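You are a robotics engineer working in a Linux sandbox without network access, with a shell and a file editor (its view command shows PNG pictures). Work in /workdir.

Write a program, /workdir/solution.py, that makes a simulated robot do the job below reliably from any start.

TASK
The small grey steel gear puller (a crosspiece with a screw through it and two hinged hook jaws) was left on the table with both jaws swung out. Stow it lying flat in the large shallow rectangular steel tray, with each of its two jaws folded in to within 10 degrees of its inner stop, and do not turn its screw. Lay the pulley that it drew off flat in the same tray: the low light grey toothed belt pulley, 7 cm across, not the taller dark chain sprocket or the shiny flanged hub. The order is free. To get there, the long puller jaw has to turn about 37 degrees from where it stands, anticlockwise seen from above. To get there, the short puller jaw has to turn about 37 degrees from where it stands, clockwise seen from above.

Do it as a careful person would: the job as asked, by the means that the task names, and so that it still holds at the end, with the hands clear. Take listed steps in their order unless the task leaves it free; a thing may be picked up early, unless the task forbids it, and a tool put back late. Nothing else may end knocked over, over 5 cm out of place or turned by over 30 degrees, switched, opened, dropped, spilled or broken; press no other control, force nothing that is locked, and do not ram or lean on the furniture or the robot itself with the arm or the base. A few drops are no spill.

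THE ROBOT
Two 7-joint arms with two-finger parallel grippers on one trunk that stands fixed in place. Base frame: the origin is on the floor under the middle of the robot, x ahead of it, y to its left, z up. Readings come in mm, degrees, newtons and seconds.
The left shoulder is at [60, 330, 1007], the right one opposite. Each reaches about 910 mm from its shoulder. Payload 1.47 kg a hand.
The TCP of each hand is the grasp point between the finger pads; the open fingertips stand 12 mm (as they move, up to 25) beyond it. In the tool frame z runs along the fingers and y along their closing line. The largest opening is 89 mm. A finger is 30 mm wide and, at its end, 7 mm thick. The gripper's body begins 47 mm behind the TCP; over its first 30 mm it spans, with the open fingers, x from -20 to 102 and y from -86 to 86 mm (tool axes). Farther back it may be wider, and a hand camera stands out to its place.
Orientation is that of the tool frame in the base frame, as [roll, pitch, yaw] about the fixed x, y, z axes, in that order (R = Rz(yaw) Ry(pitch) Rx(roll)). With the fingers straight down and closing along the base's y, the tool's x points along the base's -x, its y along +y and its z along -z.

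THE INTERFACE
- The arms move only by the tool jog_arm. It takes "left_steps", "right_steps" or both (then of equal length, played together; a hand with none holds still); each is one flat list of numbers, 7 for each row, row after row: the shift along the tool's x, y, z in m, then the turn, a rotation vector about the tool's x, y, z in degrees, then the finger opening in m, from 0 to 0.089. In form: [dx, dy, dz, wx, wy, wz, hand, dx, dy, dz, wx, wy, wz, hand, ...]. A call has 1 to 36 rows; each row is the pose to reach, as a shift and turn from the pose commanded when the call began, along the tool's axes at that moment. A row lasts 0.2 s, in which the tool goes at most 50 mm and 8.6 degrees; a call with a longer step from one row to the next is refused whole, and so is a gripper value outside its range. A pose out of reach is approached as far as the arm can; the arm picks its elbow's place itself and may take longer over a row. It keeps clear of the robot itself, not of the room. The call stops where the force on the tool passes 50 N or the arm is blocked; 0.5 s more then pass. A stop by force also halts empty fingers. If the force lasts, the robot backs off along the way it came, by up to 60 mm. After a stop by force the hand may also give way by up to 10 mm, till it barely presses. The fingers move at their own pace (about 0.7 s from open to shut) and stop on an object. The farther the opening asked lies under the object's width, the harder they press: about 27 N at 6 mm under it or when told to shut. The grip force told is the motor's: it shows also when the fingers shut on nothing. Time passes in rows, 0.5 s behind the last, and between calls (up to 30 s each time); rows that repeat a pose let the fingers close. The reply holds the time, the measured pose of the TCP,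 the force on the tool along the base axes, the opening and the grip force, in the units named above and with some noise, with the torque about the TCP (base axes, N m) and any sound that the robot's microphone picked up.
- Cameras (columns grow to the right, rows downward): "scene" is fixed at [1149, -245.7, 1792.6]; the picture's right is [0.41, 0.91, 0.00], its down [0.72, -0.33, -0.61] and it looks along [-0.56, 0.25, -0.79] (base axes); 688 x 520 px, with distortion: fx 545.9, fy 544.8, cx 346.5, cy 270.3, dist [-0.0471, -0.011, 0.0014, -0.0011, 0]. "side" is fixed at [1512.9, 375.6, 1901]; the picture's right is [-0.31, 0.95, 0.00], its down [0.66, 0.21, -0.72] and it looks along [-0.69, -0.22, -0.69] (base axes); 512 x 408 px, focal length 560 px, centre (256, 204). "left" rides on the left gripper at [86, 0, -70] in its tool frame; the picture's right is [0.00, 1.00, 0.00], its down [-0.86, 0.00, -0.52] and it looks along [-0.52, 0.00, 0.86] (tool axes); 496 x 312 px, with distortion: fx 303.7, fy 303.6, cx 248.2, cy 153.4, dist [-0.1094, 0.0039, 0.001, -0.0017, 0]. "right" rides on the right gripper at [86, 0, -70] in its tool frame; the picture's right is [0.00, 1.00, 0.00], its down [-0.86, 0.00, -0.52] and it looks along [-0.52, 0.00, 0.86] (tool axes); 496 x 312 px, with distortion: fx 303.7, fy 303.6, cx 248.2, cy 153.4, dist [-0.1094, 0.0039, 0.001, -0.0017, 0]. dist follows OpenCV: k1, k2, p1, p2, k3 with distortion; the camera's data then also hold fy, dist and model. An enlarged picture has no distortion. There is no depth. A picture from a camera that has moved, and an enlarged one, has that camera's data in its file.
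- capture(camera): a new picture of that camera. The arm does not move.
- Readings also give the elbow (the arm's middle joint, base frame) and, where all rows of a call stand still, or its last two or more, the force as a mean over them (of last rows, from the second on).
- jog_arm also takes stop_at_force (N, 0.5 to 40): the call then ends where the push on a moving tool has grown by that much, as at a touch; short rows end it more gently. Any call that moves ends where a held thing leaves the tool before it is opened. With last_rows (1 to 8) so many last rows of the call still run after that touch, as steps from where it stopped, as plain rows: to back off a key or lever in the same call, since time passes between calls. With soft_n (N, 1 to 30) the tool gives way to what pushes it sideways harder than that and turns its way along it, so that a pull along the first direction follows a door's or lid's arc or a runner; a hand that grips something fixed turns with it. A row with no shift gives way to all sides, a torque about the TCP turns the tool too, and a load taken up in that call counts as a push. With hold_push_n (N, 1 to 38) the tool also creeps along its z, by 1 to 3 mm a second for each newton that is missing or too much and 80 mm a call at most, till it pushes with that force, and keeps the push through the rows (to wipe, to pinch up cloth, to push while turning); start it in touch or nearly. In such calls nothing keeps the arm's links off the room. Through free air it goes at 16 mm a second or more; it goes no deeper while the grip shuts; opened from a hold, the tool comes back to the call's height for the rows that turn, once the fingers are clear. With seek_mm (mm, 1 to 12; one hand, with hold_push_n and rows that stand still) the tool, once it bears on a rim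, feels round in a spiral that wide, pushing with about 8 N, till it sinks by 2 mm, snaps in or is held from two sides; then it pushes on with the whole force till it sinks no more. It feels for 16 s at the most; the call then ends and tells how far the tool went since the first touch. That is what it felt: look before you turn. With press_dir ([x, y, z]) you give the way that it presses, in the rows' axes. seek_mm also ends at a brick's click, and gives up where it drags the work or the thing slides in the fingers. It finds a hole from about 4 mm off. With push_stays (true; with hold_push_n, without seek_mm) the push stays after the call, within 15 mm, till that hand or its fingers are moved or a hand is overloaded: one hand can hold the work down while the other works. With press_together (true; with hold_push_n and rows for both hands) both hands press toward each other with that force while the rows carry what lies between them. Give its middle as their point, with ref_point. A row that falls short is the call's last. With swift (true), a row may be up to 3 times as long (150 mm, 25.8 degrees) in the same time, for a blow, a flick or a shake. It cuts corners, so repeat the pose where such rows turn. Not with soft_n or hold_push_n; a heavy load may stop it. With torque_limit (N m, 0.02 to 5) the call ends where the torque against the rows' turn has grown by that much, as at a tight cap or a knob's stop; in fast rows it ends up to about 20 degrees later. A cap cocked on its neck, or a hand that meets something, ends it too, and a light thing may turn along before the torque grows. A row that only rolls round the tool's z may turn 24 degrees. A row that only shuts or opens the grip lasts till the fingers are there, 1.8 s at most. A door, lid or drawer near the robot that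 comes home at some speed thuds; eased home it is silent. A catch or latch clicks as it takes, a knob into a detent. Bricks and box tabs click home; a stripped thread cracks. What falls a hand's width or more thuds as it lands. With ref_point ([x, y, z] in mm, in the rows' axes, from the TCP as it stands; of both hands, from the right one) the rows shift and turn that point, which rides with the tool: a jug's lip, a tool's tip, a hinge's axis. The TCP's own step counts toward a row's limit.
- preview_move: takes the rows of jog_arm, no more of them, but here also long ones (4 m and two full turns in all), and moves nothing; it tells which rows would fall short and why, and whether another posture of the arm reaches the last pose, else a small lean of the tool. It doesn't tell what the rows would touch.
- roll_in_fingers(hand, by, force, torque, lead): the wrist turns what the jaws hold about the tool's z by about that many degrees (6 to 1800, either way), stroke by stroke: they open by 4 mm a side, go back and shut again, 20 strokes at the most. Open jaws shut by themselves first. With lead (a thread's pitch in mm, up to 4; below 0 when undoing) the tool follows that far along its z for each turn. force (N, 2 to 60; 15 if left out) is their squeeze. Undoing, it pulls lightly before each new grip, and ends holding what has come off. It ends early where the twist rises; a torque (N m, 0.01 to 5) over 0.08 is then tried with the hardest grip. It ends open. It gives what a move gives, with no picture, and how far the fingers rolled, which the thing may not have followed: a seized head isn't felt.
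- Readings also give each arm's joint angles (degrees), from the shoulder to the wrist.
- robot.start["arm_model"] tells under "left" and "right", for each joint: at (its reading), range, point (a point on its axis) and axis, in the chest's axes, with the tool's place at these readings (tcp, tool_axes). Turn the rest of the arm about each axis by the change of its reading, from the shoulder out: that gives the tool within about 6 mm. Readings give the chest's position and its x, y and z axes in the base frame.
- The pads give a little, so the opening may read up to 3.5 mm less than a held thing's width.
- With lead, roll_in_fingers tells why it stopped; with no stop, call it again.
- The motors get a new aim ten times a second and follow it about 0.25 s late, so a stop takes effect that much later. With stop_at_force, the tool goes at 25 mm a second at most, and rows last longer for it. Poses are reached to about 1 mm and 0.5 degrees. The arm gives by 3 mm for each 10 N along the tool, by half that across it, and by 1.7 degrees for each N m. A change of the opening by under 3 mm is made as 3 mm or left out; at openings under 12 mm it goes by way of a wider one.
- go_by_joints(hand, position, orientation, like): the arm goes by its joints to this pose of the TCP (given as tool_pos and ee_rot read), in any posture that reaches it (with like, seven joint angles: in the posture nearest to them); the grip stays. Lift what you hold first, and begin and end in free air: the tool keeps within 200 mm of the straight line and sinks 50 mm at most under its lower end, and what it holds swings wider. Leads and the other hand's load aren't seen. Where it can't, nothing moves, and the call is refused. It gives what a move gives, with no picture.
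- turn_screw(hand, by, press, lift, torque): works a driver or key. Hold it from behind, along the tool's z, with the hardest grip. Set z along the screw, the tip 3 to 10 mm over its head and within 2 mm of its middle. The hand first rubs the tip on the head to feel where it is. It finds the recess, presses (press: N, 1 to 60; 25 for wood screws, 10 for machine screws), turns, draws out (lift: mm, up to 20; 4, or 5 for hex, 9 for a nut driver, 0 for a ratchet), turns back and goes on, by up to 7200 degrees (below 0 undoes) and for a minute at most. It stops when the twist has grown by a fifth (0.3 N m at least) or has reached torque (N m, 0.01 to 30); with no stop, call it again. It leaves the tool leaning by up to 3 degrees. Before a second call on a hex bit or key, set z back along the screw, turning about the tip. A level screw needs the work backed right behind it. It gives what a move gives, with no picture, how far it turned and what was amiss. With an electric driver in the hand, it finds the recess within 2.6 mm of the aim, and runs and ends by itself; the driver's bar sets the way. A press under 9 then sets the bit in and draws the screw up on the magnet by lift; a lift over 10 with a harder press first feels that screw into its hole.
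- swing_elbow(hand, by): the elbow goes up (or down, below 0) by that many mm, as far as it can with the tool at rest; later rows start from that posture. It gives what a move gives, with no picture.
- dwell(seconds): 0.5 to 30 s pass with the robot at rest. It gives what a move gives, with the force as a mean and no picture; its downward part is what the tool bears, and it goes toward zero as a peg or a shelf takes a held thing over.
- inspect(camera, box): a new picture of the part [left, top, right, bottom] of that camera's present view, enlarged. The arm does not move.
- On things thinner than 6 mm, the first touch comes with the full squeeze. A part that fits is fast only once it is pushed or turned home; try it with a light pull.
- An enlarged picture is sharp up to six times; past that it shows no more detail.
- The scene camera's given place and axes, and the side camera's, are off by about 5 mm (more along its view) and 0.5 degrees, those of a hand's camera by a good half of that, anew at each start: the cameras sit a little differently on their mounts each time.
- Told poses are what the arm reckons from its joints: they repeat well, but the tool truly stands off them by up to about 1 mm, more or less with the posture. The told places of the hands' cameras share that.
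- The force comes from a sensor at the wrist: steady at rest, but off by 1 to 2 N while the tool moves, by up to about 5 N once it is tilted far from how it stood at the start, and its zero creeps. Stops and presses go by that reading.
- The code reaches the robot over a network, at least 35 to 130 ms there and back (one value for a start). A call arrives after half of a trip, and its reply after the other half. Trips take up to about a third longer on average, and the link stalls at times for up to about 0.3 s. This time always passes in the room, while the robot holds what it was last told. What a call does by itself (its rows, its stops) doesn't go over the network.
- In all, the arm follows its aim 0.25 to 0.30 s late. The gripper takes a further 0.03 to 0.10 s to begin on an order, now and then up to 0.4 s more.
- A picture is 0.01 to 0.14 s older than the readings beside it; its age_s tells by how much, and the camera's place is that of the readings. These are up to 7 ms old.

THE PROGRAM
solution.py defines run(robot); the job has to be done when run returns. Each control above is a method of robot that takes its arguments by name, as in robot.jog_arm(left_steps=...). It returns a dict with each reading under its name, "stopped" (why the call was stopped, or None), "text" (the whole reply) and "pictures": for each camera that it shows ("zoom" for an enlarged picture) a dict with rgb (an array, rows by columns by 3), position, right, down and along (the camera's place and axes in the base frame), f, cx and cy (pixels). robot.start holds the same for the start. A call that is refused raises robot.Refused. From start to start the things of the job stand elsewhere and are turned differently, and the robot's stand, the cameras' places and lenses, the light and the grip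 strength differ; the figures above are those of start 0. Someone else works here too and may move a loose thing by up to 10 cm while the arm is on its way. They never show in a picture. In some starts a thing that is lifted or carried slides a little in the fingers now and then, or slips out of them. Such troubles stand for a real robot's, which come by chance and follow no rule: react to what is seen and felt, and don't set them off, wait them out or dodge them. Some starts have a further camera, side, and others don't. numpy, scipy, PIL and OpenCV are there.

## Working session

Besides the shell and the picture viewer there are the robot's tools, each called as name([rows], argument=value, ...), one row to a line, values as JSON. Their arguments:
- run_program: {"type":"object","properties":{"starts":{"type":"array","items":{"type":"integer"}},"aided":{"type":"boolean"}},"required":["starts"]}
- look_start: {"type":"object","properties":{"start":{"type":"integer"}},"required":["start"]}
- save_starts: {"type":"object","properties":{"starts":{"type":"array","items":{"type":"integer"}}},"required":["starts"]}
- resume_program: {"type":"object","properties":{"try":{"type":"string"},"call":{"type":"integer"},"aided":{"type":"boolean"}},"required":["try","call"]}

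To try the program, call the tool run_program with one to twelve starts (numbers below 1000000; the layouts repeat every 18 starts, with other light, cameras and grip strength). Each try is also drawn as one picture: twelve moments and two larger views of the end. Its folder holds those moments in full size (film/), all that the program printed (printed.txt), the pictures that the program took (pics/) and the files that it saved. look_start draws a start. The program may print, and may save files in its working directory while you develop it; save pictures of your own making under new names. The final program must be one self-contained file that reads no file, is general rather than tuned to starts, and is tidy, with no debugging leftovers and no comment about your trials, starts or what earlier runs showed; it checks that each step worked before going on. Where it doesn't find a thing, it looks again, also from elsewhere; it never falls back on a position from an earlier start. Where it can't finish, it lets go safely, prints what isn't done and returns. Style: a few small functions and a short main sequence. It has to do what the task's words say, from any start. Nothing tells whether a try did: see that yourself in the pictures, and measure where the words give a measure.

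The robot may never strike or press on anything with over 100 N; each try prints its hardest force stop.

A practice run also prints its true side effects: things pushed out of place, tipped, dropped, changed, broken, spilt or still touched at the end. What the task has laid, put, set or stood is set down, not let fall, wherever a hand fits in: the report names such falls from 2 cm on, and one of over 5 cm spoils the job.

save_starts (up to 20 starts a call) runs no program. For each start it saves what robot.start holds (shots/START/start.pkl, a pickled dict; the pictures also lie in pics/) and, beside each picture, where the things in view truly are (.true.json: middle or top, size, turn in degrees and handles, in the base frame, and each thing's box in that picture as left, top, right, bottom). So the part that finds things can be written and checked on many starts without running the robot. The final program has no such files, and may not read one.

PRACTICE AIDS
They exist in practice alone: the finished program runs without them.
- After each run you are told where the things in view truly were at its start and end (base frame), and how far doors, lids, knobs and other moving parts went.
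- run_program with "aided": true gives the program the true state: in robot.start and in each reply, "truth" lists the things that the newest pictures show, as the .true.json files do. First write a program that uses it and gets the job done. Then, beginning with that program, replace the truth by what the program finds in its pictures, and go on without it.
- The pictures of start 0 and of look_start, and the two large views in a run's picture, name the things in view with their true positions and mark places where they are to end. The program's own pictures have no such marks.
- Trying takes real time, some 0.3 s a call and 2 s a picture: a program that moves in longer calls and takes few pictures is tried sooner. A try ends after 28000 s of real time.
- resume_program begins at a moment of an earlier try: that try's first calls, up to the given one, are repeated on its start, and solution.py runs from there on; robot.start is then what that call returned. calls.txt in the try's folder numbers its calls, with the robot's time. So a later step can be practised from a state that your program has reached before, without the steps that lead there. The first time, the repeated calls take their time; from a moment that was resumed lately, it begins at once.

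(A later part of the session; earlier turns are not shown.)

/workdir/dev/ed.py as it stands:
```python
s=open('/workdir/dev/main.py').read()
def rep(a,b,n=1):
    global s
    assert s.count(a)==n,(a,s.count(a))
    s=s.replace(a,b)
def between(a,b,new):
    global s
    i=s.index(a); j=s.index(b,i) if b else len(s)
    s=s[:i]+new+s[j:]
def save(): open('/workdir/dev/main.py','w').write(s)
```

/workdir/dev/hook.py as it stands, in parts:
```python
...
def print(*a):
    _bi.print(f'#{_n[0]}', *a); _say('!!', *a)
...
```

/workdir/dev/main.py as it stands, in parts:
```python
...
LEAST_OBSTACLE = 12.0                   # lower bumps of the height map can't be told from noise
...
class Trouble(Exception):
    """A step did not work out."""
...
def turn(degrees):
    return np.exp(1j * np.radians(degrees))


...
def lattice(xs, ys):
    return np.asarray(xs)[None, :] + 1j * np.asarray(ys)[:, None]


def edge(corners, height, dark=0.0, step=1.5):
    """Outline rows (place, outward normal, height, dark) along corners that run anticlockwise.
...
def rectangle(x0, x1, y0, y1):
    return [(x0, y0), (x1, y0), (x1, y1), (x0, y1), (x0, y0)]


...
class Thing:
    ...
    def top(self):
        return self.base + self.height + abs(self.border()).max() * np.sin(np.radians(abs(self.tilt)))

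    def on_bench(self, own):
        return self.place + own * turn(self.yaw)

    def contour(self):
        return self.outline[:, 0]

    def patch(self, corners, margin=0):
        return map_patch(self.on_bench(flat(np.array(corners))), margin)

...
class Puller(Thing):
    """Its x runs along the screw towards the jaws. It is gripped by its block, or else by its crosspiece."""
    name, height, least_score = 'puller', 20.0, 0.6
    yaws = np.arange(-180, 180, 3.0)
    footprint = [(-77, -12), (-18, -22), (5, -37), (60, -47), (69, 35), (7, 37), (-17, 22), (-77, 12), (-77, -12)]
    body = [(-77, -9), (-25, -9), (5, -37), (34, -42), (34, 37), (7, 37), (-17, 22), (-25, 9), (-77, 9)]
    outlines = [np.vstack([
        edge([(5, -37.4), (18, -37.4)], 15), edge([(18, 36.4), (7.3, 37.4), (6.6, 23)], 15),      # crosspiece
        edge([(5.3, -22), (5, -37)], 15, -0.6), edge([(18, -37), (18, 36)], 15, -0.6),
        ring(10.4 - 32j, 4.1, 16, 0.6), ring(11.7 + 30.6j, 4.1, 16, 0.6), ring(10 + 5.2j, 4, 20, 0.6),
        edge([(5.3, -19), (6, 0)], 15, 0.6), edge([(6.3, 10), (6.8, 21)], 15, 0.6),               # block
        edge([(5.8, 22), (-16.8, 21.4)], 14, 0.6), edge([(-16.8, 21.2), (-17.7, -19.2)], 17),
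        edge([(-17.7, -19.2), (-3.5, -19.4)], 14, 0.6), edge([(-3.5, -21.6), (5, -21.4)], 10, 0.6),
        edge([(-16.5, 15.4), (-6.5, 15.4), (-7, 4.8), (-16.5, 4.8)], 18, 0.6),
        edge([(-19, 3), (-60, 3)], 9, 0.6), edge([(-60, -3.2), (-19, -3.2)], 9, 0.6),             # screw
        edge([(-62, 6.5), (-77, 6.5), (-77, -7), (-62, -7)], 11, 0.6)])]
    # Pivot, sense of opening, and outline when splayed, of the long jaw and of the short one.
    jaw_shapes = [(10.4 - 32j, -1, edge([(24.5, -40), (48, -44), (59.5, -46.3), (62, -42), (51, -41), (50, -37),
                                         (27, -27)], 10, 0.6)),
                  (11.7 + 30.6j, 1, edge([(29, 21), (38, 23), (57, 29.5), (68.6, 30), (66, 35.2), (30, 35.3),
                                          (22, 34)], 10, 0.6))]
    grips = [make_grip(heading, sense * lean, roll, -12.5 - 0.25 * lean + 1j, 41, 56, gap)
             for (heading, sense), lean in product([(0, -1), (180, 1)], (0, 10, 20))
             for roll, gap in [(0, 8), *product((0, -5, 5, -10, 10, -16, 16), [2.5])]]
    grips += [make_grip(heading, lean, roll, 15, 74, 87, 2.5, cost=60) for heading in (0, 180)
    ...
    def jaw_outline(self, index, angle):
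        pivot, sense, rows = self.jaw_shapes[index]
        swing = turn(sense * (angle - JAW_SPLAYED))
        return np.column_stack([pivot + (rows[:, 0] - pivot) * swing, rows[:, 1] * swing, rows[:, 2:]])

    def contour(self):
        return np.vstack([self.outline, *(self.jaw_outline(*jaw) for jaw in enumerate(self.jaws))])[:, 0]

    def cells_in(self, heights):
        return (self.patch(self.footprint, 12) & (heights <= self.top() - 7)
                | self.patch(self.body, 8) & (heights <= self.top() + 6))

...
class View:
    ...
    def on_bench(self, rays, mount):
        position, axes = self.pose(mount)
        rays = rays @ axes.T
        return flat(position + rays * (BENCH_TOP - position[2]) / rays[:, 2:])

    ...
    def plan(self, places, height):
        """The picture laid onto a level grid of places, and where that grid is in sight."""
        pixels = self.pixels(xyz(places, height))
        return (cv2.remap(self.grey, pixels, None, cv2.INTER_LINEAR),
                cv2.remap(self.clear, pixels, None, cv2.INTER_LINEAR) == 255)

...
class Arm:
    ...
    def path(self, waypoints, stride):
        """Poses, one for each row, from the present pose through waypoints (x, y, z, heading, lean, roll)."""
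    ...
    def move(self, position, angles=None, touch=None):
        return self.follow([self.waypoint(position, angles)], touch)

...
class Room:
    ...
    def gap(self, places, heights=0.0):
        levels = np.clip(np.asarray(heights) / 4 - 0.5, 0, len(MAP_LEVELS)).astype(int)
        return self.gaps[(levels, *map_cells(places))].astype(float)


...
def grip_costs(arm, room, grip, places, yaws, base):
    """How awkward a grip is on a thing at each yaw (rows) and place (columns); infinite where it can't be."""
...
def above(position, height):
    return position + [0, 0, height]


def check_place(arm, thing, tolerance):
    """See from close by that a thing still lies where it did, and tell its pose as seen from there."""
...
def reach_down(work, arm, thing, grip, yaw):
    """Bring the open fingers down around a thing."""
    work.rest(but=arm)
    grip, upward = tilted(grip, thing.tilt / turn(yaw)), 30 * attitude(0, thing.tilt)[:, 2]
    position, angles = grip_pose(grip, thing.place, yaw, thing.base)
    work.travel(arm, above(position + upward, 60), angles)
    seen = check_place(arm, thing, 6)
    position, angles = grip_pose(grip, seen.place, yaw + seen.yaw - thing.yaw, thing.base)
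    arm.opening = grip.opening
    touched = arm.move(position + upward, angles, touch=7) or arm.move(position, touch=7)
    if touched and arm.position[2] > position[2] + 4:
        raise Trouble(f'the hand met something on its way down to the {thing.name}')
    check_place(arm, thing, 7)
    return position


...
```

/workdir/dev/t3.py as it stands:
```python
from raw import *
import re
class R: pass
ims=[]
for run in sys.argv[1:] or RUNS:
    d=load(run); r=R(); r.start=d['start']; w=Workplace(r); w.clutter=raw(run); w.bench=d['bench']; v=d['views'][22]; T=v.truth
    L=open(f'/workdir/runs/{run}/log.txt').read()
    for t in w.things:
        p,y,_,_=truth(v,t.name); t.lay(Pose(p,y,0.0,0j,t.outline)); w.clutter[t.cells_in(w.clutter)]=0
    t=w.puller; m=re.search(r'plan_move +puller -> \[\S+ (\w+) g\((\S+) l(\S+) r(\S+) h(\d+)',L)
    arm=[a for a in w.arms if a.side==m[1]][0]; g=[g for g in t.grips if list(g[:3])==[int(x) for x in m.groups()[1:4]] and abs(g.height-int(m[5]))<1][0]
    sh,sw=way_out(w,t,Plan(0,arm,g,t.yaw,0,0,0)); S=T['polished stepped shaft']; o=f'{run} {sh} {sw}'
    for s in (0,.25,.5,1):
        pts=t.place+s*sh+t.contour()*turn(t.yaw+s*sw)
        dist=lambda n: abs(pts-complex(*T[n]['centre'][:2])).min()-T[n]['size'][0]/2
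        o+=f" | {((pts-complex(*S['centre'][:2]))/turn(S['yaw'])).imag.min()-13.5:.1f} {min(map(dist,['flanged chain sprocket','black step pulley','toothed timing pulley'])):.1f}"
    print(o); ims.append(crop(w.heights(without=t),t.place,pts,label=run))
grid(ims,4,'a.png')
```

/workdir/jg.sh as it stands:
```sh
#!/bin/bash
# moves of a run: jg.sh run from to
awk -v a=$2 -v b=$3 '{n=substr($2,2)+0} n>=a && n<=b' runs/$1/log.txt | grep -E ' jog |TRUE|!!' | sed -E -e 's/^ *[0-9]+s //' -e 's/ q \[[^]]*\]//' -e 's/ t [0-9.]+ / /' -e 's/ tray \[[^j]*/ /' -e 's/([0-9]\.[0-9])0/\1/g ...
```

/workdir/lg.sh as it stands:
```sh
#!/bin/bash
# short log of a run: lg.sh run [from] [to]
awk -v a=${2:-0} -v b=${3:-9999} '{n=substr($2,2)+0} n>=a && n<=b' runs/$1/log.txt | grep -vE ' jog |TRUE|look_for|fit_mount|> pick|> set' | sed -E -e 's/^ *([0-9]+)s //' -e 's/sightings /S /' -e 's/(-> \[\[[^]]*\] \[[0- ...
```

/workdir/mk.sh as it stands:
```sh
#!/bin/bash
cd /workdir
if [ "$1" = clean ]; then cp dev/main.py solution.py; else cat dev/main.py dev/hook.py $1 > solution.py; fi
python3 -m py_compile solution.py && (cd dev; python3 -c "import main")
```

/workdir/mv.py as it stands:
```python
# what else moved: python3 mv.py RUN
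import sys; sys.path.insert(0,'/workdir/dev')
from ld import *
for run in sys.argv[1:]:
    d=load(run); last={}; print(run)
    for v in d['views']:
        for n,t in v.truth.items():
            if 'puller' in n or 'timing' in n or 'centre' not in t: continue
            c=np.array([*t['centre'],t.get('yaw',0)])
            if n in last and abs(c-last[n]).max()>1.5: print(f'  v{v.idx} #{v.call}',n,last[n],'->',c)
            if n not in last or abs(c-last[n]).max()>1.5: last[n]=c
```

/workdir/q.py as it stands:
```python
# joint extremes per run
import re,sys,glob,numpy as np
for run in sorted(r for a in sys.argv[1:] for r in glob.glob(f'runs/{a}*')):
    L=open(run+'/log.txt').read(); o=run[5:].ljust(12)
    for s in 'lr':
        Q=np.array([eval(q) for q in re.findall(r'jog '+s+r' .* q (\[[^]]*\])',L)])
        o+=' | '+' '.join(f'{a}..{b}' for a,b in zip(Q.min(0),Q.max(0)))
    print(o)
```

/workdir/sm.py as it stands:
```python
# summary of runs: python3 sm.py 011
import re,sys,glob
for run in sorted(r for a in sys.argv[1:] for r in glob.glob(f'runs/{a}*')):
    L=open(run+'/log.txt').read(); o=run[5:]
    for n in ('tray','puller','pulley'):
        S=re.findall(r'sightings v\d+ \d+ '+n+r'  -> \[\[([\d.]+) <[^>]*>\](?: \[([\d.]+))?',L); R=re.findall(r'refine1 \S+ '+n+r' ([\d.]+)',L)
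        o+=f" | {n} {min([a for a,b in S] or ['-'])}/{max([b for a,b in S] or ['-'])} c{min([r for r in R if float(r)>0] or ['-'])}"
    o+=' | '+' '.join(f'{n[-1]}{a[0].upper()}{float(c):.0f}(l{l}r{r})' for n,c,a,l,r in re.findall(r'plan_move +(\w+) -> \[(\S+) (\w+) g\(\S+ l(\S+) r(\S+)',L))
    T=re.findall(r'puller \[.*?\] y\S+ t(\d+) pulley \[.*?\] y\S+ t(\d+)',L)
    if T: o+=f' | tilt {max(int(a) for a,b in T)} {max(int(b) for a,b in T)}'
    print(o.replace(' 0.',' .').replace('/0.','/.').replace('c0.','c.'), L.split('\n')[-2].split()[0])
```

run_program(starts=[1,6,11,3], aided=true)

```text
start 1: the program ran to its end; ended at 621 s after 338 calls; force stops 0; side effects: none; picture: runs/014_start1/film.png
truly, at the start (base frame, mm): two-jaw gear puller middle [681.0, 61.0, 871.0], turned -65.0 degrees; drip tray top [653.0, -355.0, 864.0], turned -45.0 degrees; long puller jaw middle [662.0, 17.0, 868.0], turned to 35.0 degrees (shut -4.0, open 45.0); short puller jaw middle [723.0, 40.0, 868.0], turned to 35.0 degrees (shut -4.0, open 45.0); toothed timing pulley middle [645.0, 355.0, 873.0], turned 160.0 degrees; pitted thin-wall tube middle [542.0, 254.0, 925.0], turned 0.0 degrees; black step pulley middle [528.0, 174.0, 888.0], turned 0.0 degrees; split coupling cover middle [524.0, -90.0, 892.0], turned 0.0 degrees; wide steel tube middle [630.0, 260.0, 924.0], turned 0.0 degrees; flanged chain sprocket middle [631.0, 173.0, 887.0], turned 0.0 degrees; dark v-belt sheave middle [648.0, -96.0, 872.0], turned 0.0 degrees; puller forcing screw middle [661.0, 105.0, 868.0], turned to 1440.0 degrees (shut 0.0, open 6912.0); seamed steel pipe middle [712.0, 253.0, 925.0], turned 0.0 degrees
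truly, at the end (base frame, mm): two-jaw gear puller middle [615.0, -362.0, 875.0], turned 20.0 degrees; drip tray top [653.0, -355.0, 864.0], turned -45.0 degrees; long puller jaw middle [650.0, -372.0, 872.0], turned to -4.0 degrees (shut -4.0, open 45.0); short puller jaw middle [638.0, -338.0, 872.0], turned to -4.0 degrees (shut -4.0, open 45.0); toothed timing pulley middle [734.0, -318.0, 877.0], turned -19.0 degrees; pitted thin-wall tube middle [542.0, 254.0, 925.0], turned 0.0 degrees; black step pulley middle [528.0, 174.0, 888.0], turned 0.0 degrees; puller forcing screw middle [568.0, -379.0, 872.0], turned to 1440.0 degrees (shut 0.0, open 6912.0); wide steel tube middle [630.0, 260.0, 924.0], turned 0.0 degrees; split coupling cover middle [524.0, -90.0, 892.0], turned 0.0 degrees; flanged chain sprocket middle [631.0, 173.0, 887.0], turned 0.0 degrees; stainless drip tray middle [653.0, -355.0, 870.0], turned -45.0 degrees; seamed steel pipe middle [712.0, 253.0, 925.0], turned 0.0 degrees
truly, parts that move: long puller jaw turns from -4 (shut) to 45 (open) degrees: 35 at the start, -4 to 35.2 on the way, -4 at the end; short puller jaw turns from -4 (shut) to 45 (open) degrees: 35 at the start, -4 to 35 on the way, -4 at the end; puller forcing screw turns from 0 (shut) to 6912 (open) degrees: 1440 at the start, 1440 to 1440 on the way, 1440 at the end; bearing inner ring turns from 0 (shut) to 360 (open) degrees: 0 at the start, 0 to 0 on the way, 0 at the end; black valve button slides from 0 (shut) to 4 (open) mm: -0 at the start, -0 to -0 on the way, -0 at the end; puller screw point slides from 0 (shut) to 24 (open) mm: 5 at the start, 5 to 5 on the way, 5 at the end
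#200 Setback: the pulley is no longer where it was

start 6: the program ran to its end; ended at 461 s after 226 calls; force stops 0; side effects: none; picture: runs/014_start6/film.png
truly, at the start (base frame, mm): two-jaw gear puller middle [667.0, 166.0, 871.0], turned -56.0 degrees; drip tray top [593.0, -292.0, 864.0], turned -86.0 degrees; long puller jaw middle [655.0, 119.0, 868.0], turned to 35.0 degrees (shut -4.0, open 45.0); short puller jaw middle [711.0, 153.0, 868.0], turned to 35.0 degrees (shut -4.0, open 45.0); toothed timing pulley middle [642.0, 451.0, 873.0], turned -27.0 degrees; split coupling cover middle [524.0, 10.0, 892.0], turned 0.0 degrees; black step pulley middle [528.0, 274.0, 888.0], turned 0.0 degrees; pitted thin-wall tube middle [542.0, 354.0, 925.0], turned 0.0 degrees; dark v-belt sheave middle [648.0, 4.0, 872.0], turned 0.0 degrees; wide steel tube middle [630.0, 360.0, 924.0], turned 0.0 degrees; flanged chain sprocket middle [631.0, 273.0, 887.0], turned 0.0 degrees; puller forcing screw middle [639.0, 207.0, 868.0], turned to 1440.0 degrees (shut 0.0, open 6912.0); stainless drip tray middle [593.0, -292.0, 870.0], turned -86.0 degrees; polished stepped shaft middle [673.0, 72.0, 873.0], turned 0.0 degrees
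truly, at the end (base frame, mm): two-jaw gear puller middle [561.0, -303.0, 875.0], turned 31.0 degrees; drip tray top [593.0, -292.0, 864.0], turned -86.0 degrees; long puller jaw middle [598.0, -307.0, 872.0], turned to -4.0 degrees (shut -4.0, open 45.0); short puller jaw middle [580.0, -276.0, 872.0], turned to -4.0 degrees (shut -4.0, open 45.0); toothed timing pulley middle [670.0, -246.0, 877.0], turned -142.0 degrees; pitted thin-wall tube middle [542.0, 354.0, 925.0], turned 0.0 degrees; puller forcing screw middle [519.0, -329.0, 872.0], turned to 1440.0 degrees (shut 0.0, open 6912.0); black step pulley middle [528.0, 274.0, 888.0], turned 0.0 degrees; wide steel tube middle [630.0, 360.0, 924.0], turned 0.0 degrees; stainless drip tray middle [593.0, -292.0, 870.0], turned -86.0 degrees; flanged chain sprocket middle [631.0, 273.0, 887.0], turned 0.0 degrees; seamed steel pipe middle [712.0, 353.0, 925.0], turned 0.0 degrees
truly, parts that move: long puller jaw turns from -4 (shut) to 45 (open) degrees: 35 at the start, -4 to 35 on the way, -4 at the end; short puller jaw turns from -4 (shut) to 45 (open) degrees: 35 at the start, -4 to 35.1 on the way, -4 at the end; puller forcing screw turns from 0 (shut) to 6912 (open) degrees: 1440 at the start, 1440 to 1440 on the way, 1440 at the end; bearing inner ring turns from 0 (shut) to 360 (open) degrees: 0 at the start, 0 to 0 on the way, 0 at the end; black valve button slides from 0 (shut) to 4 (open) mm: -0 at the start, -0 to -0 on the way, -0 at the end; puller screw point slides from 0 (shut) to 24 (open) mm: 5 at the start, 5 to 5 on the way, 5 at the end

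start 11: the program ran to its end; ended at 427 s after 220 calls; force stops 0; side effects: none; picture: runs/014_start11/film.png
truly, at the start (base frame, mm): two-jaw gear puller middle [717.0, 166.0, 871.0], turned -56.0 degrees; drip tray top [726.0, -245.0, 864.0], turned 23.0 degrees; long puller jaw middle [705.0, 119.0, 868.0], turned to 35.0 degrees (shut -4.0, open 45.0); short puller jaw middle [761.0, 153.0, 868.0], turned to 35.0 degrees (shut -4.0, open 45.0); toothed timing pulley middle [613.0, 159.0, 873.0], turned 138.0 degrees; split coupling cover middle [574.0, 10.0, 892.0], turned 0.0 degrees; black step pulley middle [578.0, 274.0, 888.0], turned 0.0 degrees; pitted thin-wall tube middle [592.0, 354.0, 925.0], turned 0.0 degrees; dark v-belt sheave middle [698.0, 4.0, 872.0], turned 0.0 degrees; polished stepped shaft middle [723.0, 72.0, 873.0], turned 0.0 degrees; flanged chain sprocket middle [681.0, 273.0, 887.0], turned 0.0 degrees; puller forcing screw middle [689.0, 207.0, 868.0], turned to 1440.0 degrees (shut 0.0, open 6912.0); wide steel tube middle [680.0, 360.0, 924.0], turned 0.0 degrees; stainless drip tray middle [726.0, -245.0, 870.0], turned 23.0 degrees
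truly, at the end (base frame, mm): two-jaw gear puller middle [714.0, -218.0, 875.0], turned 133.0 degrees; drip tray top [726.0, -245.0, 864.0], turned 24.0 degrees; long puller jaw middle [710.0, -182.0, 872.0], turned to -4.0 degrees (shut -4.0, open 45.0); short puller jaw middle [683.0, -206.0, 872.0], turned to -3.5 degrees (shut -4.0, open 45.0); toothed timing pulley middle [716.0, -325.0, 877.0], turned 126.0 degrees; pitted thin-wall tube middle [592.0, 354.0, 925.0], turned 0.0 degrees; black step pulley middle [578.0, 274.0, 888.0], turned 0.0 degrees; wide steel tube middle [680.0, 360.0, 924.0], turned 0.0 degrees; flanged chain sprocket middle [681.0, 273.0, 887.0], turned 0.0 degrees
truly, parts that move: long puller jaw turns from -4 (shut) to 45 (open) degrees: 35 at the start, -4 to 35 on the way, -4 at the end; short puller jaw turns from -4 (shut) to 45 (open) degrees: 35 at the start, -3.5 to 35 on the way, -3.5 at the end; puller forcing screw turns from 0 (shut) to 6912 (open) degrees: 1440 at the start, 1440 to 1440 on the way, 1440 at the end; bearing inner ring turns from 0 (shut) to 360 (open) degrees: 0 at the start, 0 to 0 on the way, 0 at the end; puller screw point slides from 0 (shut) to 24 (open) mm: 5 at the start, 5 to 5 on the way, 5 at the end

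start 3: the program ran to its end; ended at 545 s after 312 calls; force stops 0; side effects: none; picture: runs/014_start3/film.png
truly, at the start (base frame, mm): two-jaw gear puller middle [595.0, 110.0, 871.0], turned -58.0 degrees; drip tray top [585.0, -291.0, 864.0], turned -64.0 degrees; long puller jaw middle [581.0, 64.0, 868.0], turned to 34.8 degrees (shut -4.0, open 45.0); short puller jaw middle [639.0, 95.0, 868.0], turned to 35.0 degrees (shut -4.0, open 45.0); toothed timing pulley middle [577.0, 395.0, 873.0], turned -172.0 degrees; pitted thin-wall tube middle [542.0, 304.0, 925.0], turned 0.0 degrees; split coupling cover middle [524.0, -40.0, 892.0], turned 0.0 degrees; black step pulley middle [528.0, 224.0, 888.0], turned 0.0 degrees; wide steel tube middle [630.0, 310.0, 924.0], turned 0.0 degrees; puller forcing screw middle [569.0, 152.0, 868.0], turned to 1440.0 degrees (shut 0.0, open 6912.0); flanged chain sprocket middle [631.0, 223.0, 887.0], turned 0.0 degrees; stainless drip tray middle [585.0, -291.0, 870.0], turned -64.0 degrees; dark v-belt sheave middle [648.0, -46.0, 872.0], turned 0.0 degrees; seamed steel pipe middle [712.0, 303.0, 925.0], turned 0.0 degrees; polished stepped shaft middle [673.0, 22.0, 873.0], turned 0.0 degrees; narrow rusty pipe middle [788.0, 305.0, 925.0], turned 0.0 degrees
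truly, at the end (base frame, mm): two-jaw gear puller middle [558.0, -305.0, 875.0], turned -152.0 degrees; drip tray top [585.0, -291.0, 864.0], turned -63.0 degrees; long puller jaw middle [522.0, -300.0, 872.0], turned to -4.0 degrees (shut -4.0, open 45.0); short puller jaw middle [539.0, -332.0, 872.0], turned to -4.0 degrees (shut -4.0, open 45.0); toothed timing pulley middle [655.0, -222.0, 877.0], turned 29.0 degrees; pitted thin-wall tube middle [542.0, 304.0, 925.0], turned 0.0 degrees; black step pulley middle [528.0, 224.0, 888.0], turned 0.0 degrees; wide steel tube middle [630.0, 310.0, 924.0], turned 0.0 degrees; stainless drip tray middle [585.0, -291.0, 870.0], turned -63.0 degrees; puller forcing screw middle [602.0, -281.0, 872.0], turned to 1440.0 degrees (shut 0.0, open 6912.0); flanged chain sprocket middle [631.0, 223.0, 887.0], turned 0.0 degrees; split coupling cover middle [524.0, -40.0, 892.0], turned 0.0 degrees; seamed steel pipe middle [712.0, 303.0, 925.0], turned 0.0 degrees
truly, parts that move: long puller jaw turns from -4 (shut) to 45 (open) degrees: 34.8 at the start, -4 to 35.4 on the way, -4 at the end; short puller jaw turns from -4 (shut) to 45 (open) degrees: 35 at the start, -4 to 35 on the way, -4 at the end; puller forcing screw turns from 0 (shut) to 6912 (open) degrees: 1440 at the start, 1440 to 1440 on the way, 1440 at the end; bearing inner ring turns from 0 (shut) to 360 (open) degrees: 0 at the start, 0 to 0 on the way, 0 at the end; black valve button slides from 0 (shut) to 4 (open) mm: -0 at the start, -0 to -0 on the way, -0 at the end
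#151 Setback: the pulley is no longer where it was
```

```bash
cd /workdir; cp dev/main.py dev/main_v4.py; python3 mv.py 014_start1 014_start6 014_start11 014_start3; python3 q.py 014; python3 sm.py 014; grep -c REFUSED runs/014*/log.txt; grep -h -B1 'jog elbow' runs/014_start6/log.txt | sed -E 's/^ *[0-9]+s //; s/ +/ /g; s/\] \[.* q/] q/' | head -12;  ./lg.sh 014_start3 140 160; ./jg.sh 014_start3 145 153 | cut -c1-150; ./lg.sh 014_start1 194 200;  ./jg.sh 014_start1 196 201 | cut -c1-150; grep -ho 'tray \[[^]]*\] y\S*' runs/014_start3/log.txt runs/014_start11/log.txt | uniq -c
```

```text
014_start1
014_start6
014_start11
014_start3
014_start1   | -6..46 -38..50 -24..21 40..129 -33..31 33..106 -77..73 | -48..22 -36..52 -3..63 40..132 -34..22 34..101 -69..76
014_start11  | -10..69 -35..46 -27..33 42..140 -29..31 34..99 -137..72 | -28..38 -35..55 0..40 40..122 -30..21 34..99 -142..76
014_start3   | -8..48 -35..43 -24..26 39..138 -34..30 34..104 -155..74 | -20..56 -35..61 -17..33 38..142 -30..26 33..99 -141..76
014_start6   | -7..35 -36..39 -31..24 42..141 -33..30 34..105 -76..74 | -38..30 -35..51 5..40 40..141 -30..28 34..99 -68..76
014_start1 | tray .81/.49 c.85 | puller .77/.56 c.79 | pulley .70/.37 c.08 | rL28(l0r0) rR16(l0r0) yL31(l0r0) yR17(l0r0) yR20(l15r0) | tilt 2 0 812s
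014_start11 | tray .81/.43 c.86 | puller .71/.48 c.56 | pulley .63/.36 c.84 | rL50(l0r0) rR22(l0r0) yR20(l15r0) | tilt 1 0 571s
014_start3 | tray .87/.73 c.82 | puller .79/.42 c.60 | pulley .63/.35 c.06 | rR19(l0r0) yL40(l0r0) yL41(l-10r0) yR26(l0r0) | tilt 6 1 721s
014_start6 | tray .82/.50 c.69 | puller .73/.58 c.83 | pulley .70/.32 c.85 | rL28(l0r0) rR16(l0r0) yL33(l-10r0) yR18(l0r0) | tilt 1 1 638s
runs/014_start1/log.txt:0
runs/014_start11/log.txt:0
runs/014_start3/log.txt:0
runs/014_start6/log.txt:0
#0 > survey
#1 jog elbow left 1.30 [341.00 191.90 1158.20] q [42, -29, -11, 112, -5, 97, -148] None
--
#11 jog r 10 t 21.90 [651.30 -147.20 1136.20] q [-11, 19, 24, 74, 21, 74, -68]
#13 jog elbow right 22.80 [651.40 -147.10 1136.20] q [-11, 19, 24, 74, 21, 75, -68] None
#14 jog r 19 t 27.20 [545.90 -119.80 1136.90] q [-4, 0, 40, 97, -30, 74, 76]
#16 jog elbow right 28.20 [546.00 -120.00 1137.00] q [-4, 0, 40, 97, -30, 74, 76] None
--
#18 jog r 2 t 31.60 [734.80 -173.30 1136.30] q [-13, 24, 36, 74, -19, 56, 10]
#20 jog elbow right 32.80 [734.90 -173.40 1136.60] q [0, 22, 17, 74, -9, 54, 5] None
--
#23 jog r 2 t 35.50 [608.30 -203.50 1142.90] q [-5, -7, 17, 107, 3, 48, -2]
#143 S v41 2 puller -> 0.87 <(558,-304) y-151 b5.2 t(-2,-3)> 0.31
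#143 measure_jaws -> -4.00 -5.00
#143 plan_move pulley -> 39 left g(0 l0 r0 h21) 64 (574,114) -70 False
#143 way_out -> (0.0,0.0) 0.00
#148 refine1 v42 pulley 0.87 (-0.1,-1.2) 0.00
#151 refine1 v43 pulley 0.06 (0.1,1.4) 0.00
#151 !! Setback: the pulley is no longer where it was
#151 > survey
#145 jog r 7 [339 -329 1159] [179 0.1 -0.3] w 88 0.0 F [-0.3 0.2 0.1]
#146 jog l 12 [576 395 1159] [179 0.2 64] w 88 0.0 F [-0.2 -0.6 0.5]
#147 jog l 6 [575 396 970] [180 -0.1 63] w 88 0.1 F [0.2 -0.1 0.3]
#149 jog l 15 7 [576 394 911] [-180 -0.1 64] w 82 0.0 F [-0.1 -0.4 0.3]
#149 TRUE puller [558, -305, 875] y-152 t0 pulley [675, 383, 873] y-179 t0 jaws/screw [-4.0, -4.0, 1440]
#150 jog l 9 7 [576 393 881] [-180 -0.1 64] w 82 0.2 F [-0.2 -0.4 0.1]
#151 !! Setback: the pulley is no longer where it was
#152 jog l 9 [577 394 1160] [180 0.2 64] w 82 0.1 F [-0.3 -0.4 0.2]
#153 jog l 12 [340 330 1159] [179 0.2 0.0] w 88 0.1 F [0.1 -0.4 -0.2]
#197 refine1 v49 pulley 0.85 (0.8,-0.4) 0.00
#200 refine1 v50 pulley 0.08 (-1.0,1.2) 0.00
#200 !! Setback: the pulley is no longer where it was
#200 > survey
#196 jog r 8 [562 53 971] [-179 0.2 68] w 88 0.1 F [-0.4 -0.2 0.3]
#198 jog r 15 7 [562 54 910] [179 -0.1 68] w 82 0.0 F [-0.4 -0.3 0.3]
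#198 TRUE puller [615, -362, 875] y20 t0 pulley [645, 86, 873] y53 t0 jaws/screw [-4.0, -4.0, 1440]
#199 jog r 8 7 [562 54 881] [-179 0.2 68] w 82 0.1 F [-0.9 -0.2 -0.3]
#200 !! Setback: the pulley is no longer where it was
#201 jog r 9 [561 53 1143] [176 -7.2 68] w 82 0.0 F [-0.6 -0.1 0.2]
      5 tray [585, -291, 870] y-64
     20 tray [585, -291, 870] y-63
     11 tray [726, -245, 870] y23
     12 tray [726, -245, 870] y24
```

```bash
cd /workdir; grep -E 'puller \[[^]]*\] y\S+ t[3-9] ' -m1 -B8 -A6 runs/014_start3/log.txt | sed -E 's/^ *[0-9]+s //; s/ +/ /g; s/ q \[.*//; s/pulley.*jaws/jaws/' | cut -c1-150; grep -m1 way_out runs/014_start3/log.txt; grep -m1 -B1 'y-63' runs/014_start3/log.txt | cut -c1-150; grep -m1 -B1 '870\] y24' runs/014_start11/log.txt | cut -c1-150
```

```text
#108 jog r 4 t 235.70 [590.30 120.30 886.30] [179.80 -0.10 121.20] w 42.80 0.10 F [-0.40 0.20 0.40]
#109 jog r 4 t 237.20 [590.30 120.20 886.40] [179.80 -0.10 121.20] w 41.60 28.00 F [-1.10 -0.60 1.40]
#110 jog r 3 10 t 238.50 [595.50 122.80 887.40] [179.90 -0.20 125.60] w 41.60 28.00 F [-0.50 0.10 -2.30]
#110 TRUE puller [601, 113, 872] y-54 t0 jaws/screw [34.8, 35.0, 1440.0]
#111 jog r 2 t 239.50 [595.70 122.70 899.90] [-179.60 0.30 126.10] w 41.60 28.60 F [-0.50 0.10 -2.20]
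#111 TRUE puller [601, 113, 884] y-53 t1 jaws/screw [34.8, 35.0, 1440.0]
#111 > set_down puller
#112 jog r 6 t 241.40 [595.80 122.00 982.70] [174.20 -0.60 125.80] w 41.60 27.90 F [-0.40 0.00 -2.30]
#112 TRUE puller [602, 113, 967] y-54 t6 jaws/screw [34.8, 35.0, 1440.0]
#113 jog r 19 t 245.80 [567.20 -298.70 937.20] [-180.00 -0.10 29.70] w 41.60 28.10 F [-0.50 0.00 -2.10]
#113 TRUE puller [555, -305, 918] y-151 t1 jaws/screw [35.4, 34.5, 1440.0]
#114 refine1 [v35] tray 0.95 (0.1,0.0) -0.01
#115 jog r 15 6 t 249.00 [569.80 -298.90 893.70] [179.90 0.10 29.80] w 41.60 28.10 F [-0.50 0.00 -2.10]
#115 TRUE puller [557, -305, 875] y-151 t0 jaws/screw [35.4, 34.5, 1440.0]
#116 jog r 4 t 250.60 [569.80 -298.90 893.60] [179.90 0.10 29.80] w 54.70 0.00 F [-0.50 0.00 0.30]
 329s #99 way_out -> [(6.0,3.0) 4.50]
 115s #79 fit_mount 1198 -> [ 0.2   0.34  4.71  0.53  0.13 -0.31]
 148s #79 sightings v26 27 tray  -> [[0.87 <(587.5,-289.8) y-63.4 b0.1 t(-1,1) n306>] [0.52 <(720.6,145.0) y87.5 b0.5 t(-0,-1) n306>] [0.46 <(767.0,16
 465s #156      jog r 2  t 331.90 [681.50 -171.80 881.50] [-179.90 0.00 -53.90] w 80.80 0.10 F [0.30 -0.80 0.00] q [3, 39, 16, 77, -11, 65, 74]
 465s #156    TRUE  puller [714, -217, 875] y131 t0 pulley [613, 159, 873] y138 t0 tray [726, -245, 870] y24 t0 jaws/screw [32.6, 33.9, 1440.0]
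```

```bash
cd /workdir/dev; cat > /tmp/e.py <<'E'
import sys; sys.path.insert(0,'/workdir/dev')
from ed import *
rep('''    body = [(-77, -9), (-25, -9), (5, -37), (34, -42), (34, 37), (7, 37), (-17, 22), (-25, 9), (-77, 9)]
''','''    body, screw = [(-18, -22), (5, -37), (34, -42), (34, 37), (7, 37), (-17, 22)], rectangle(-77, -18, -7, 7)
''')
rep('''                | self.patch(self.body, 8)''','''                | self.patch(self.screw, 8) & (heights <= self.top() + 1)
                | self.patch(self.body, 8)''')
between("    touched = arm.move(position + upward","    return position\n",'''    for stage in (position + upward, position):
        if arm.move(stage, angles, touch=7) and arm.position[2] > position[2] + 4:
            raise Trouble(f'the hand met something on its way down to the {thing.name}')
        check_place(arm, thing, 7)
''')
save()
E
python3 /tmp/e.py; python3 t3.py 008_start13 009_start13 010_start13 012_start13 013_start3 014_start3 014_start1 014_start6 014_start11 013_start4 013_start8 011_start2
```

```text
Traceback (most recent call last):
  File "/workdir/dev/t3.py", line 11, in <module>
    arm=[a for a in w.arms if a.side==m[1]][0]; g=[g for g in t.grips if list(g[:3])==[int(x) for x in m.groups()[1:4]] and abs(g.height-int(m[5]))<1][0]
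                                      ~^^^
TypeError: 'NoneType' object is not subscriptable
```

View /workdir/v/a.png

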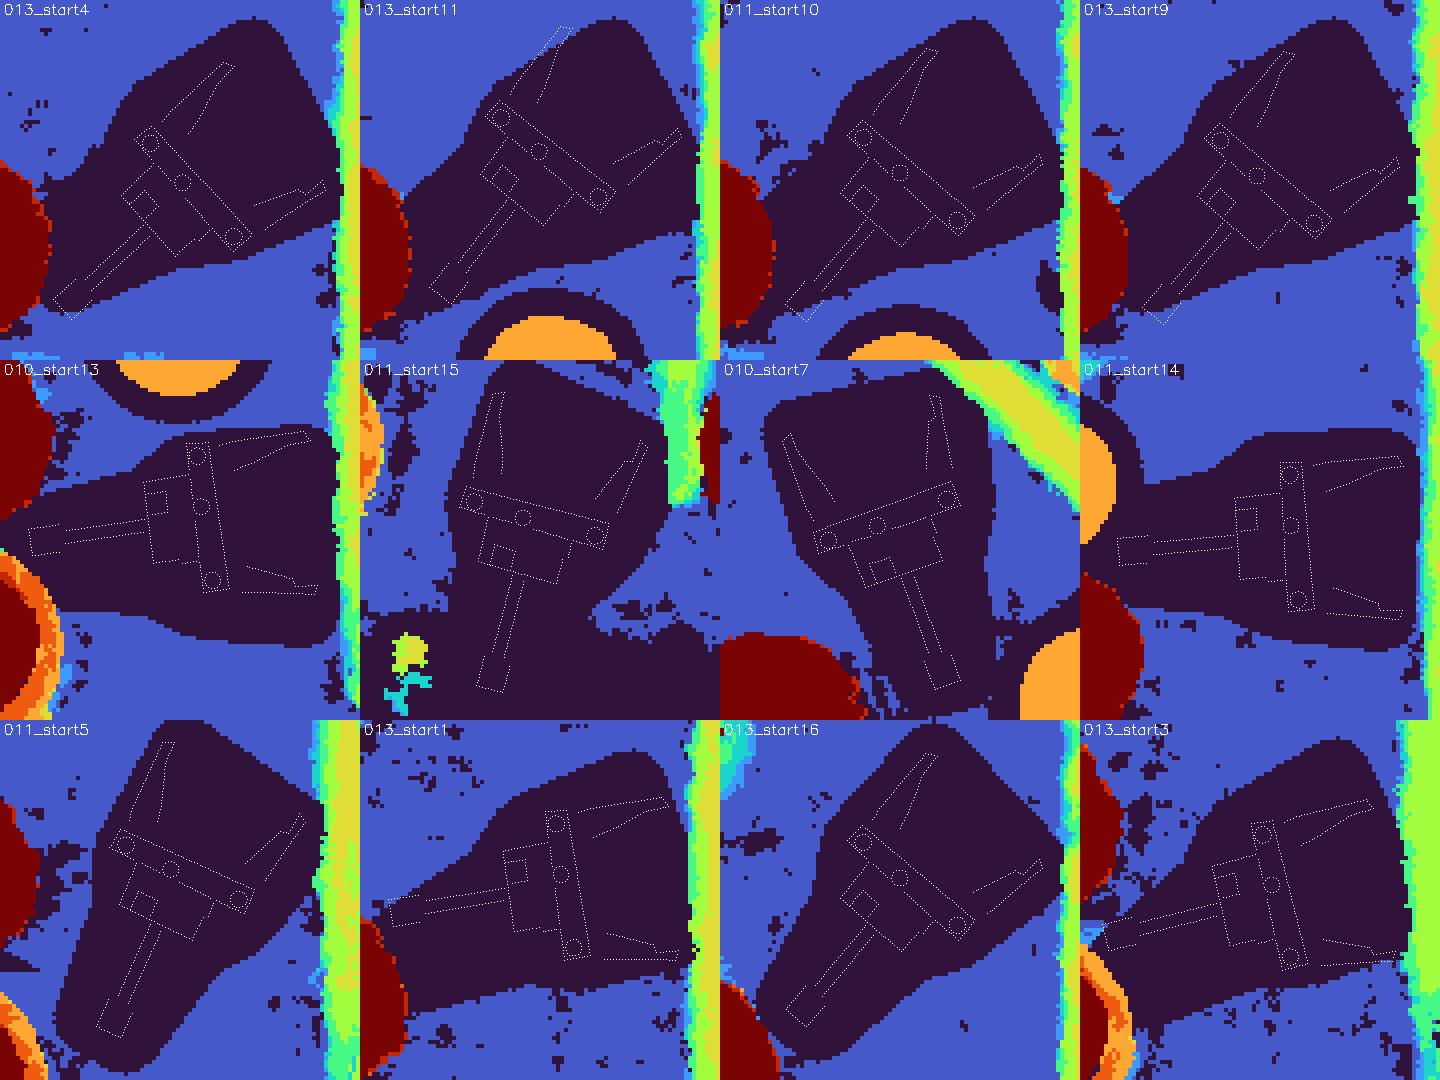

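```bash
cd /workdir/dev; cat > /tmp/e.py <<'E'
import sys; sys.path.insert(0,'/workdir/dev')
from ed import *
rep('''        return np.vstack([self.outline, *(self.jaw_outline(*jaw) for jaw in enumerate(self.jaws))])[:, 0]''',
'''        return np.vstack([self.outline, self.lugs, *(self.jaw_outline(*jaw) for jaw in enumerate(self.jaws))])[:, 0]''')
rep('''    # Pivot, sense of opening''','''    lugs = edge(rectangle(-73, -68, -10.5, 10.5), 10)  # on the screw's head
    # Pivot, sense of opening''')
save()
E
python3 /tmp/e.py; python3 t3.py 010_start13 012_start13 013_start3 014_start3 014_start1 014_start6 014_start11 013_start4 013_start8 011_start2
```

```text
010_start13 (3-4.5j) -2.25 | 13.4 -1.8 | 12.7 -0.0 | 11.4 1.7 | 8.5 5.3
012_start13 (6-3j) -2.25 | 13.4 -1.8 | 13.0 0.3 | 12.2 2.4 | 10.0 6.8
013_start3 (3+1.5j) -6.75 | -0.5 2.2 | 0.1 2.3 | 0.7 2.2 | 2.0 2.2
014_start3 (-4.5-1.5j) -20.25 | -0.5 2.2 | -0.2 1.8 | 0.6 1.6 | 3.7 4.6
014_start1 (13.5+0j) -15.75 | 1.6 2.1 | 2.5 3.3 | 3.9 5.4 | 7.6 14.2
014_start6 1.5j 18.0 | 5.3 -3.9 | 5.5 -0.6 | 6.2 2.6 | 8.9 10.9
014_start11 (1.5+1.5j) 18.0 | 5.3 -3.9 | 5.5 -0.7 | 6.2 2.5 | 8.9 10.5
013_start4 (-1.5+3j) 18.0 | 5.3 -3.9 | 5.9 -0.9 | 6.9 2.0 | 10.4 9.9
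013_start8 (-6+6j) 20.25 | 5.3 -3.9 | 6.6 -1.2 | 8.6 2.0 | 14.2 11.4
011_start2 (-10.5+7.5j) 18.0 | 5.3 -3.9 | 7.0 -1.9 | 9.2 0.7 | 14.9 9.4
```

```bash
cd /workdir/dev; cat > /tmp/e.py <<'E'
import sys; sys.path.insert(0,'/workdir/dev')
from ed import *
between("    steps = np.arange(-13.5, 14, 1.5)","\n\ndef plan_fold",'''    swings = 5 * np.sinh(np.linspace(-2.2, 2.2, 21))
    shifts = lattice(swings, swings).ravel()
    costs = 0.25 * np.hypot(abs(shifts), swings[:, None])
    least = np.minimum(room.gap(thing.on_bench(thing.contour()), LEAST_OBSTACLE + 6), 6)
    for share in (0.15, 0.3, 0.6, 1):
        places, own = thing.place + share * shifts, thing.contour() * turn(thing.yaw + share * swings)[:, None, None]
        gaps = room.gap(places[:, None] + own, LEAST_OBSTACLE + 6)
        costs += 2 * np.maximum(least - gaps, 0).max(2)
        costs += 0.1 * grip_costs(plan.arm, room, plan.grip, places, plan.yaw + share * swings, thing.base)
    costs += 0.7 * np.maximum(9 - gaps.min(2), 0) ** 2
    row, column = np.unravel_index(costs.argmin(), costs.shape)
    return shifts[column], swings[row]
''')
save()
E
python3 /tmp/e.py; sed -i "s/o=f'{run} {sh} {sw}'/o=f'{run} {sh:.0f} {sw:.0f}'/" t3.py; python3 -c "
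import numpy as np; print((5*np.sinh(np.linspace(-2.2,2.2,21)))[9:])"; python3 t3.py 010_start13 012_start13 013_start3 014_start3 014_start1 013_start1 014_start6 014_start11 013_start4 011_start5 011_start15 010_start7
```

```text
[-1.10889483  0.          1.10889483  2.27167699  3.5448525   4.99029199
  6.67823735  8.69071519 11.12552292 14.10098133 17.76168437 22.28552585]
010_start13 2-4j -4 | 13.4 -1.8 | 13.0 -0.1 | 11.5 1.7 | 8.7 5.3
012_start13 4-1j -5 | 13.4 -1.8 | 13.3 0.1 | 12.3 2.1 | 10.3 6.0
013_start3 -1+2j -22 | -0.5 2.2 | 0.9 1.3 | 2.7 1.2 | 8.6 6.0
014_start3 -1+0j -22 | -0.5 2.2 | 0.3 1.8 | 1.6 2.1 | 6.3 7.5
014_start1 18-1j -14 | 1.6 2.1 | 2.2 4.0 | 3.0 6.8 | 5.6 16.9
013_start1 9-1j -14 | 1.6 2.1 | 2.2 3.1 | 3.0 4.4 | 5.6 10.3
014_start6 0+1j 18 | 5.3 -3.9 | 5.4 -0.6 | 5.9 2.7 | 8.4 11.0
014_start11 1+1j 18 | 5.3 -3.9 | 5.4 -0.6 | 5.9 2.6 | 8.4 10.7
013_start4 -7+1j 22 | 5.3 -3.9 | 5.4 0.5 | 6.3 5.4 | 10.1 18.6
011_start5 1+2j 5 | 3.2 25.1 | 4.4 25.7 | 5.6 26.3 | 8.3 27.5
011_start15 0+5j 5 | -5.6 49.5 | -3.5 48.1 | -1.3 46.8 | 3.2 44.2
010_start7 -1+2j 1 | 5.9 29.7 | 6.7 29.9 | 7.4 30.1 | 8.9 30.5
```

```bash
cd /workdir/dev; python3 mock.py 014_start3; cd ..; cp dev/main.py dev/main_v5.py; ./mk.sh
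```

```text
014_start3
  puller 9s cost 18.7 right (180, 0, 0) h26 yaw -58 (558-304j) -150.0 True ((-1.1088948315622558+0j), -22.28552585267947)
  pulley 4s cost 40.9 left (0, -10, 0) h24 yaw 80 (586+102j) -60.0 False (0j, 0.0)
  pulley 4s cost 26.6 right (0, 0, 0) h21 yaw 68 (679-279j) 10.0 True (0j, 0.0)
```

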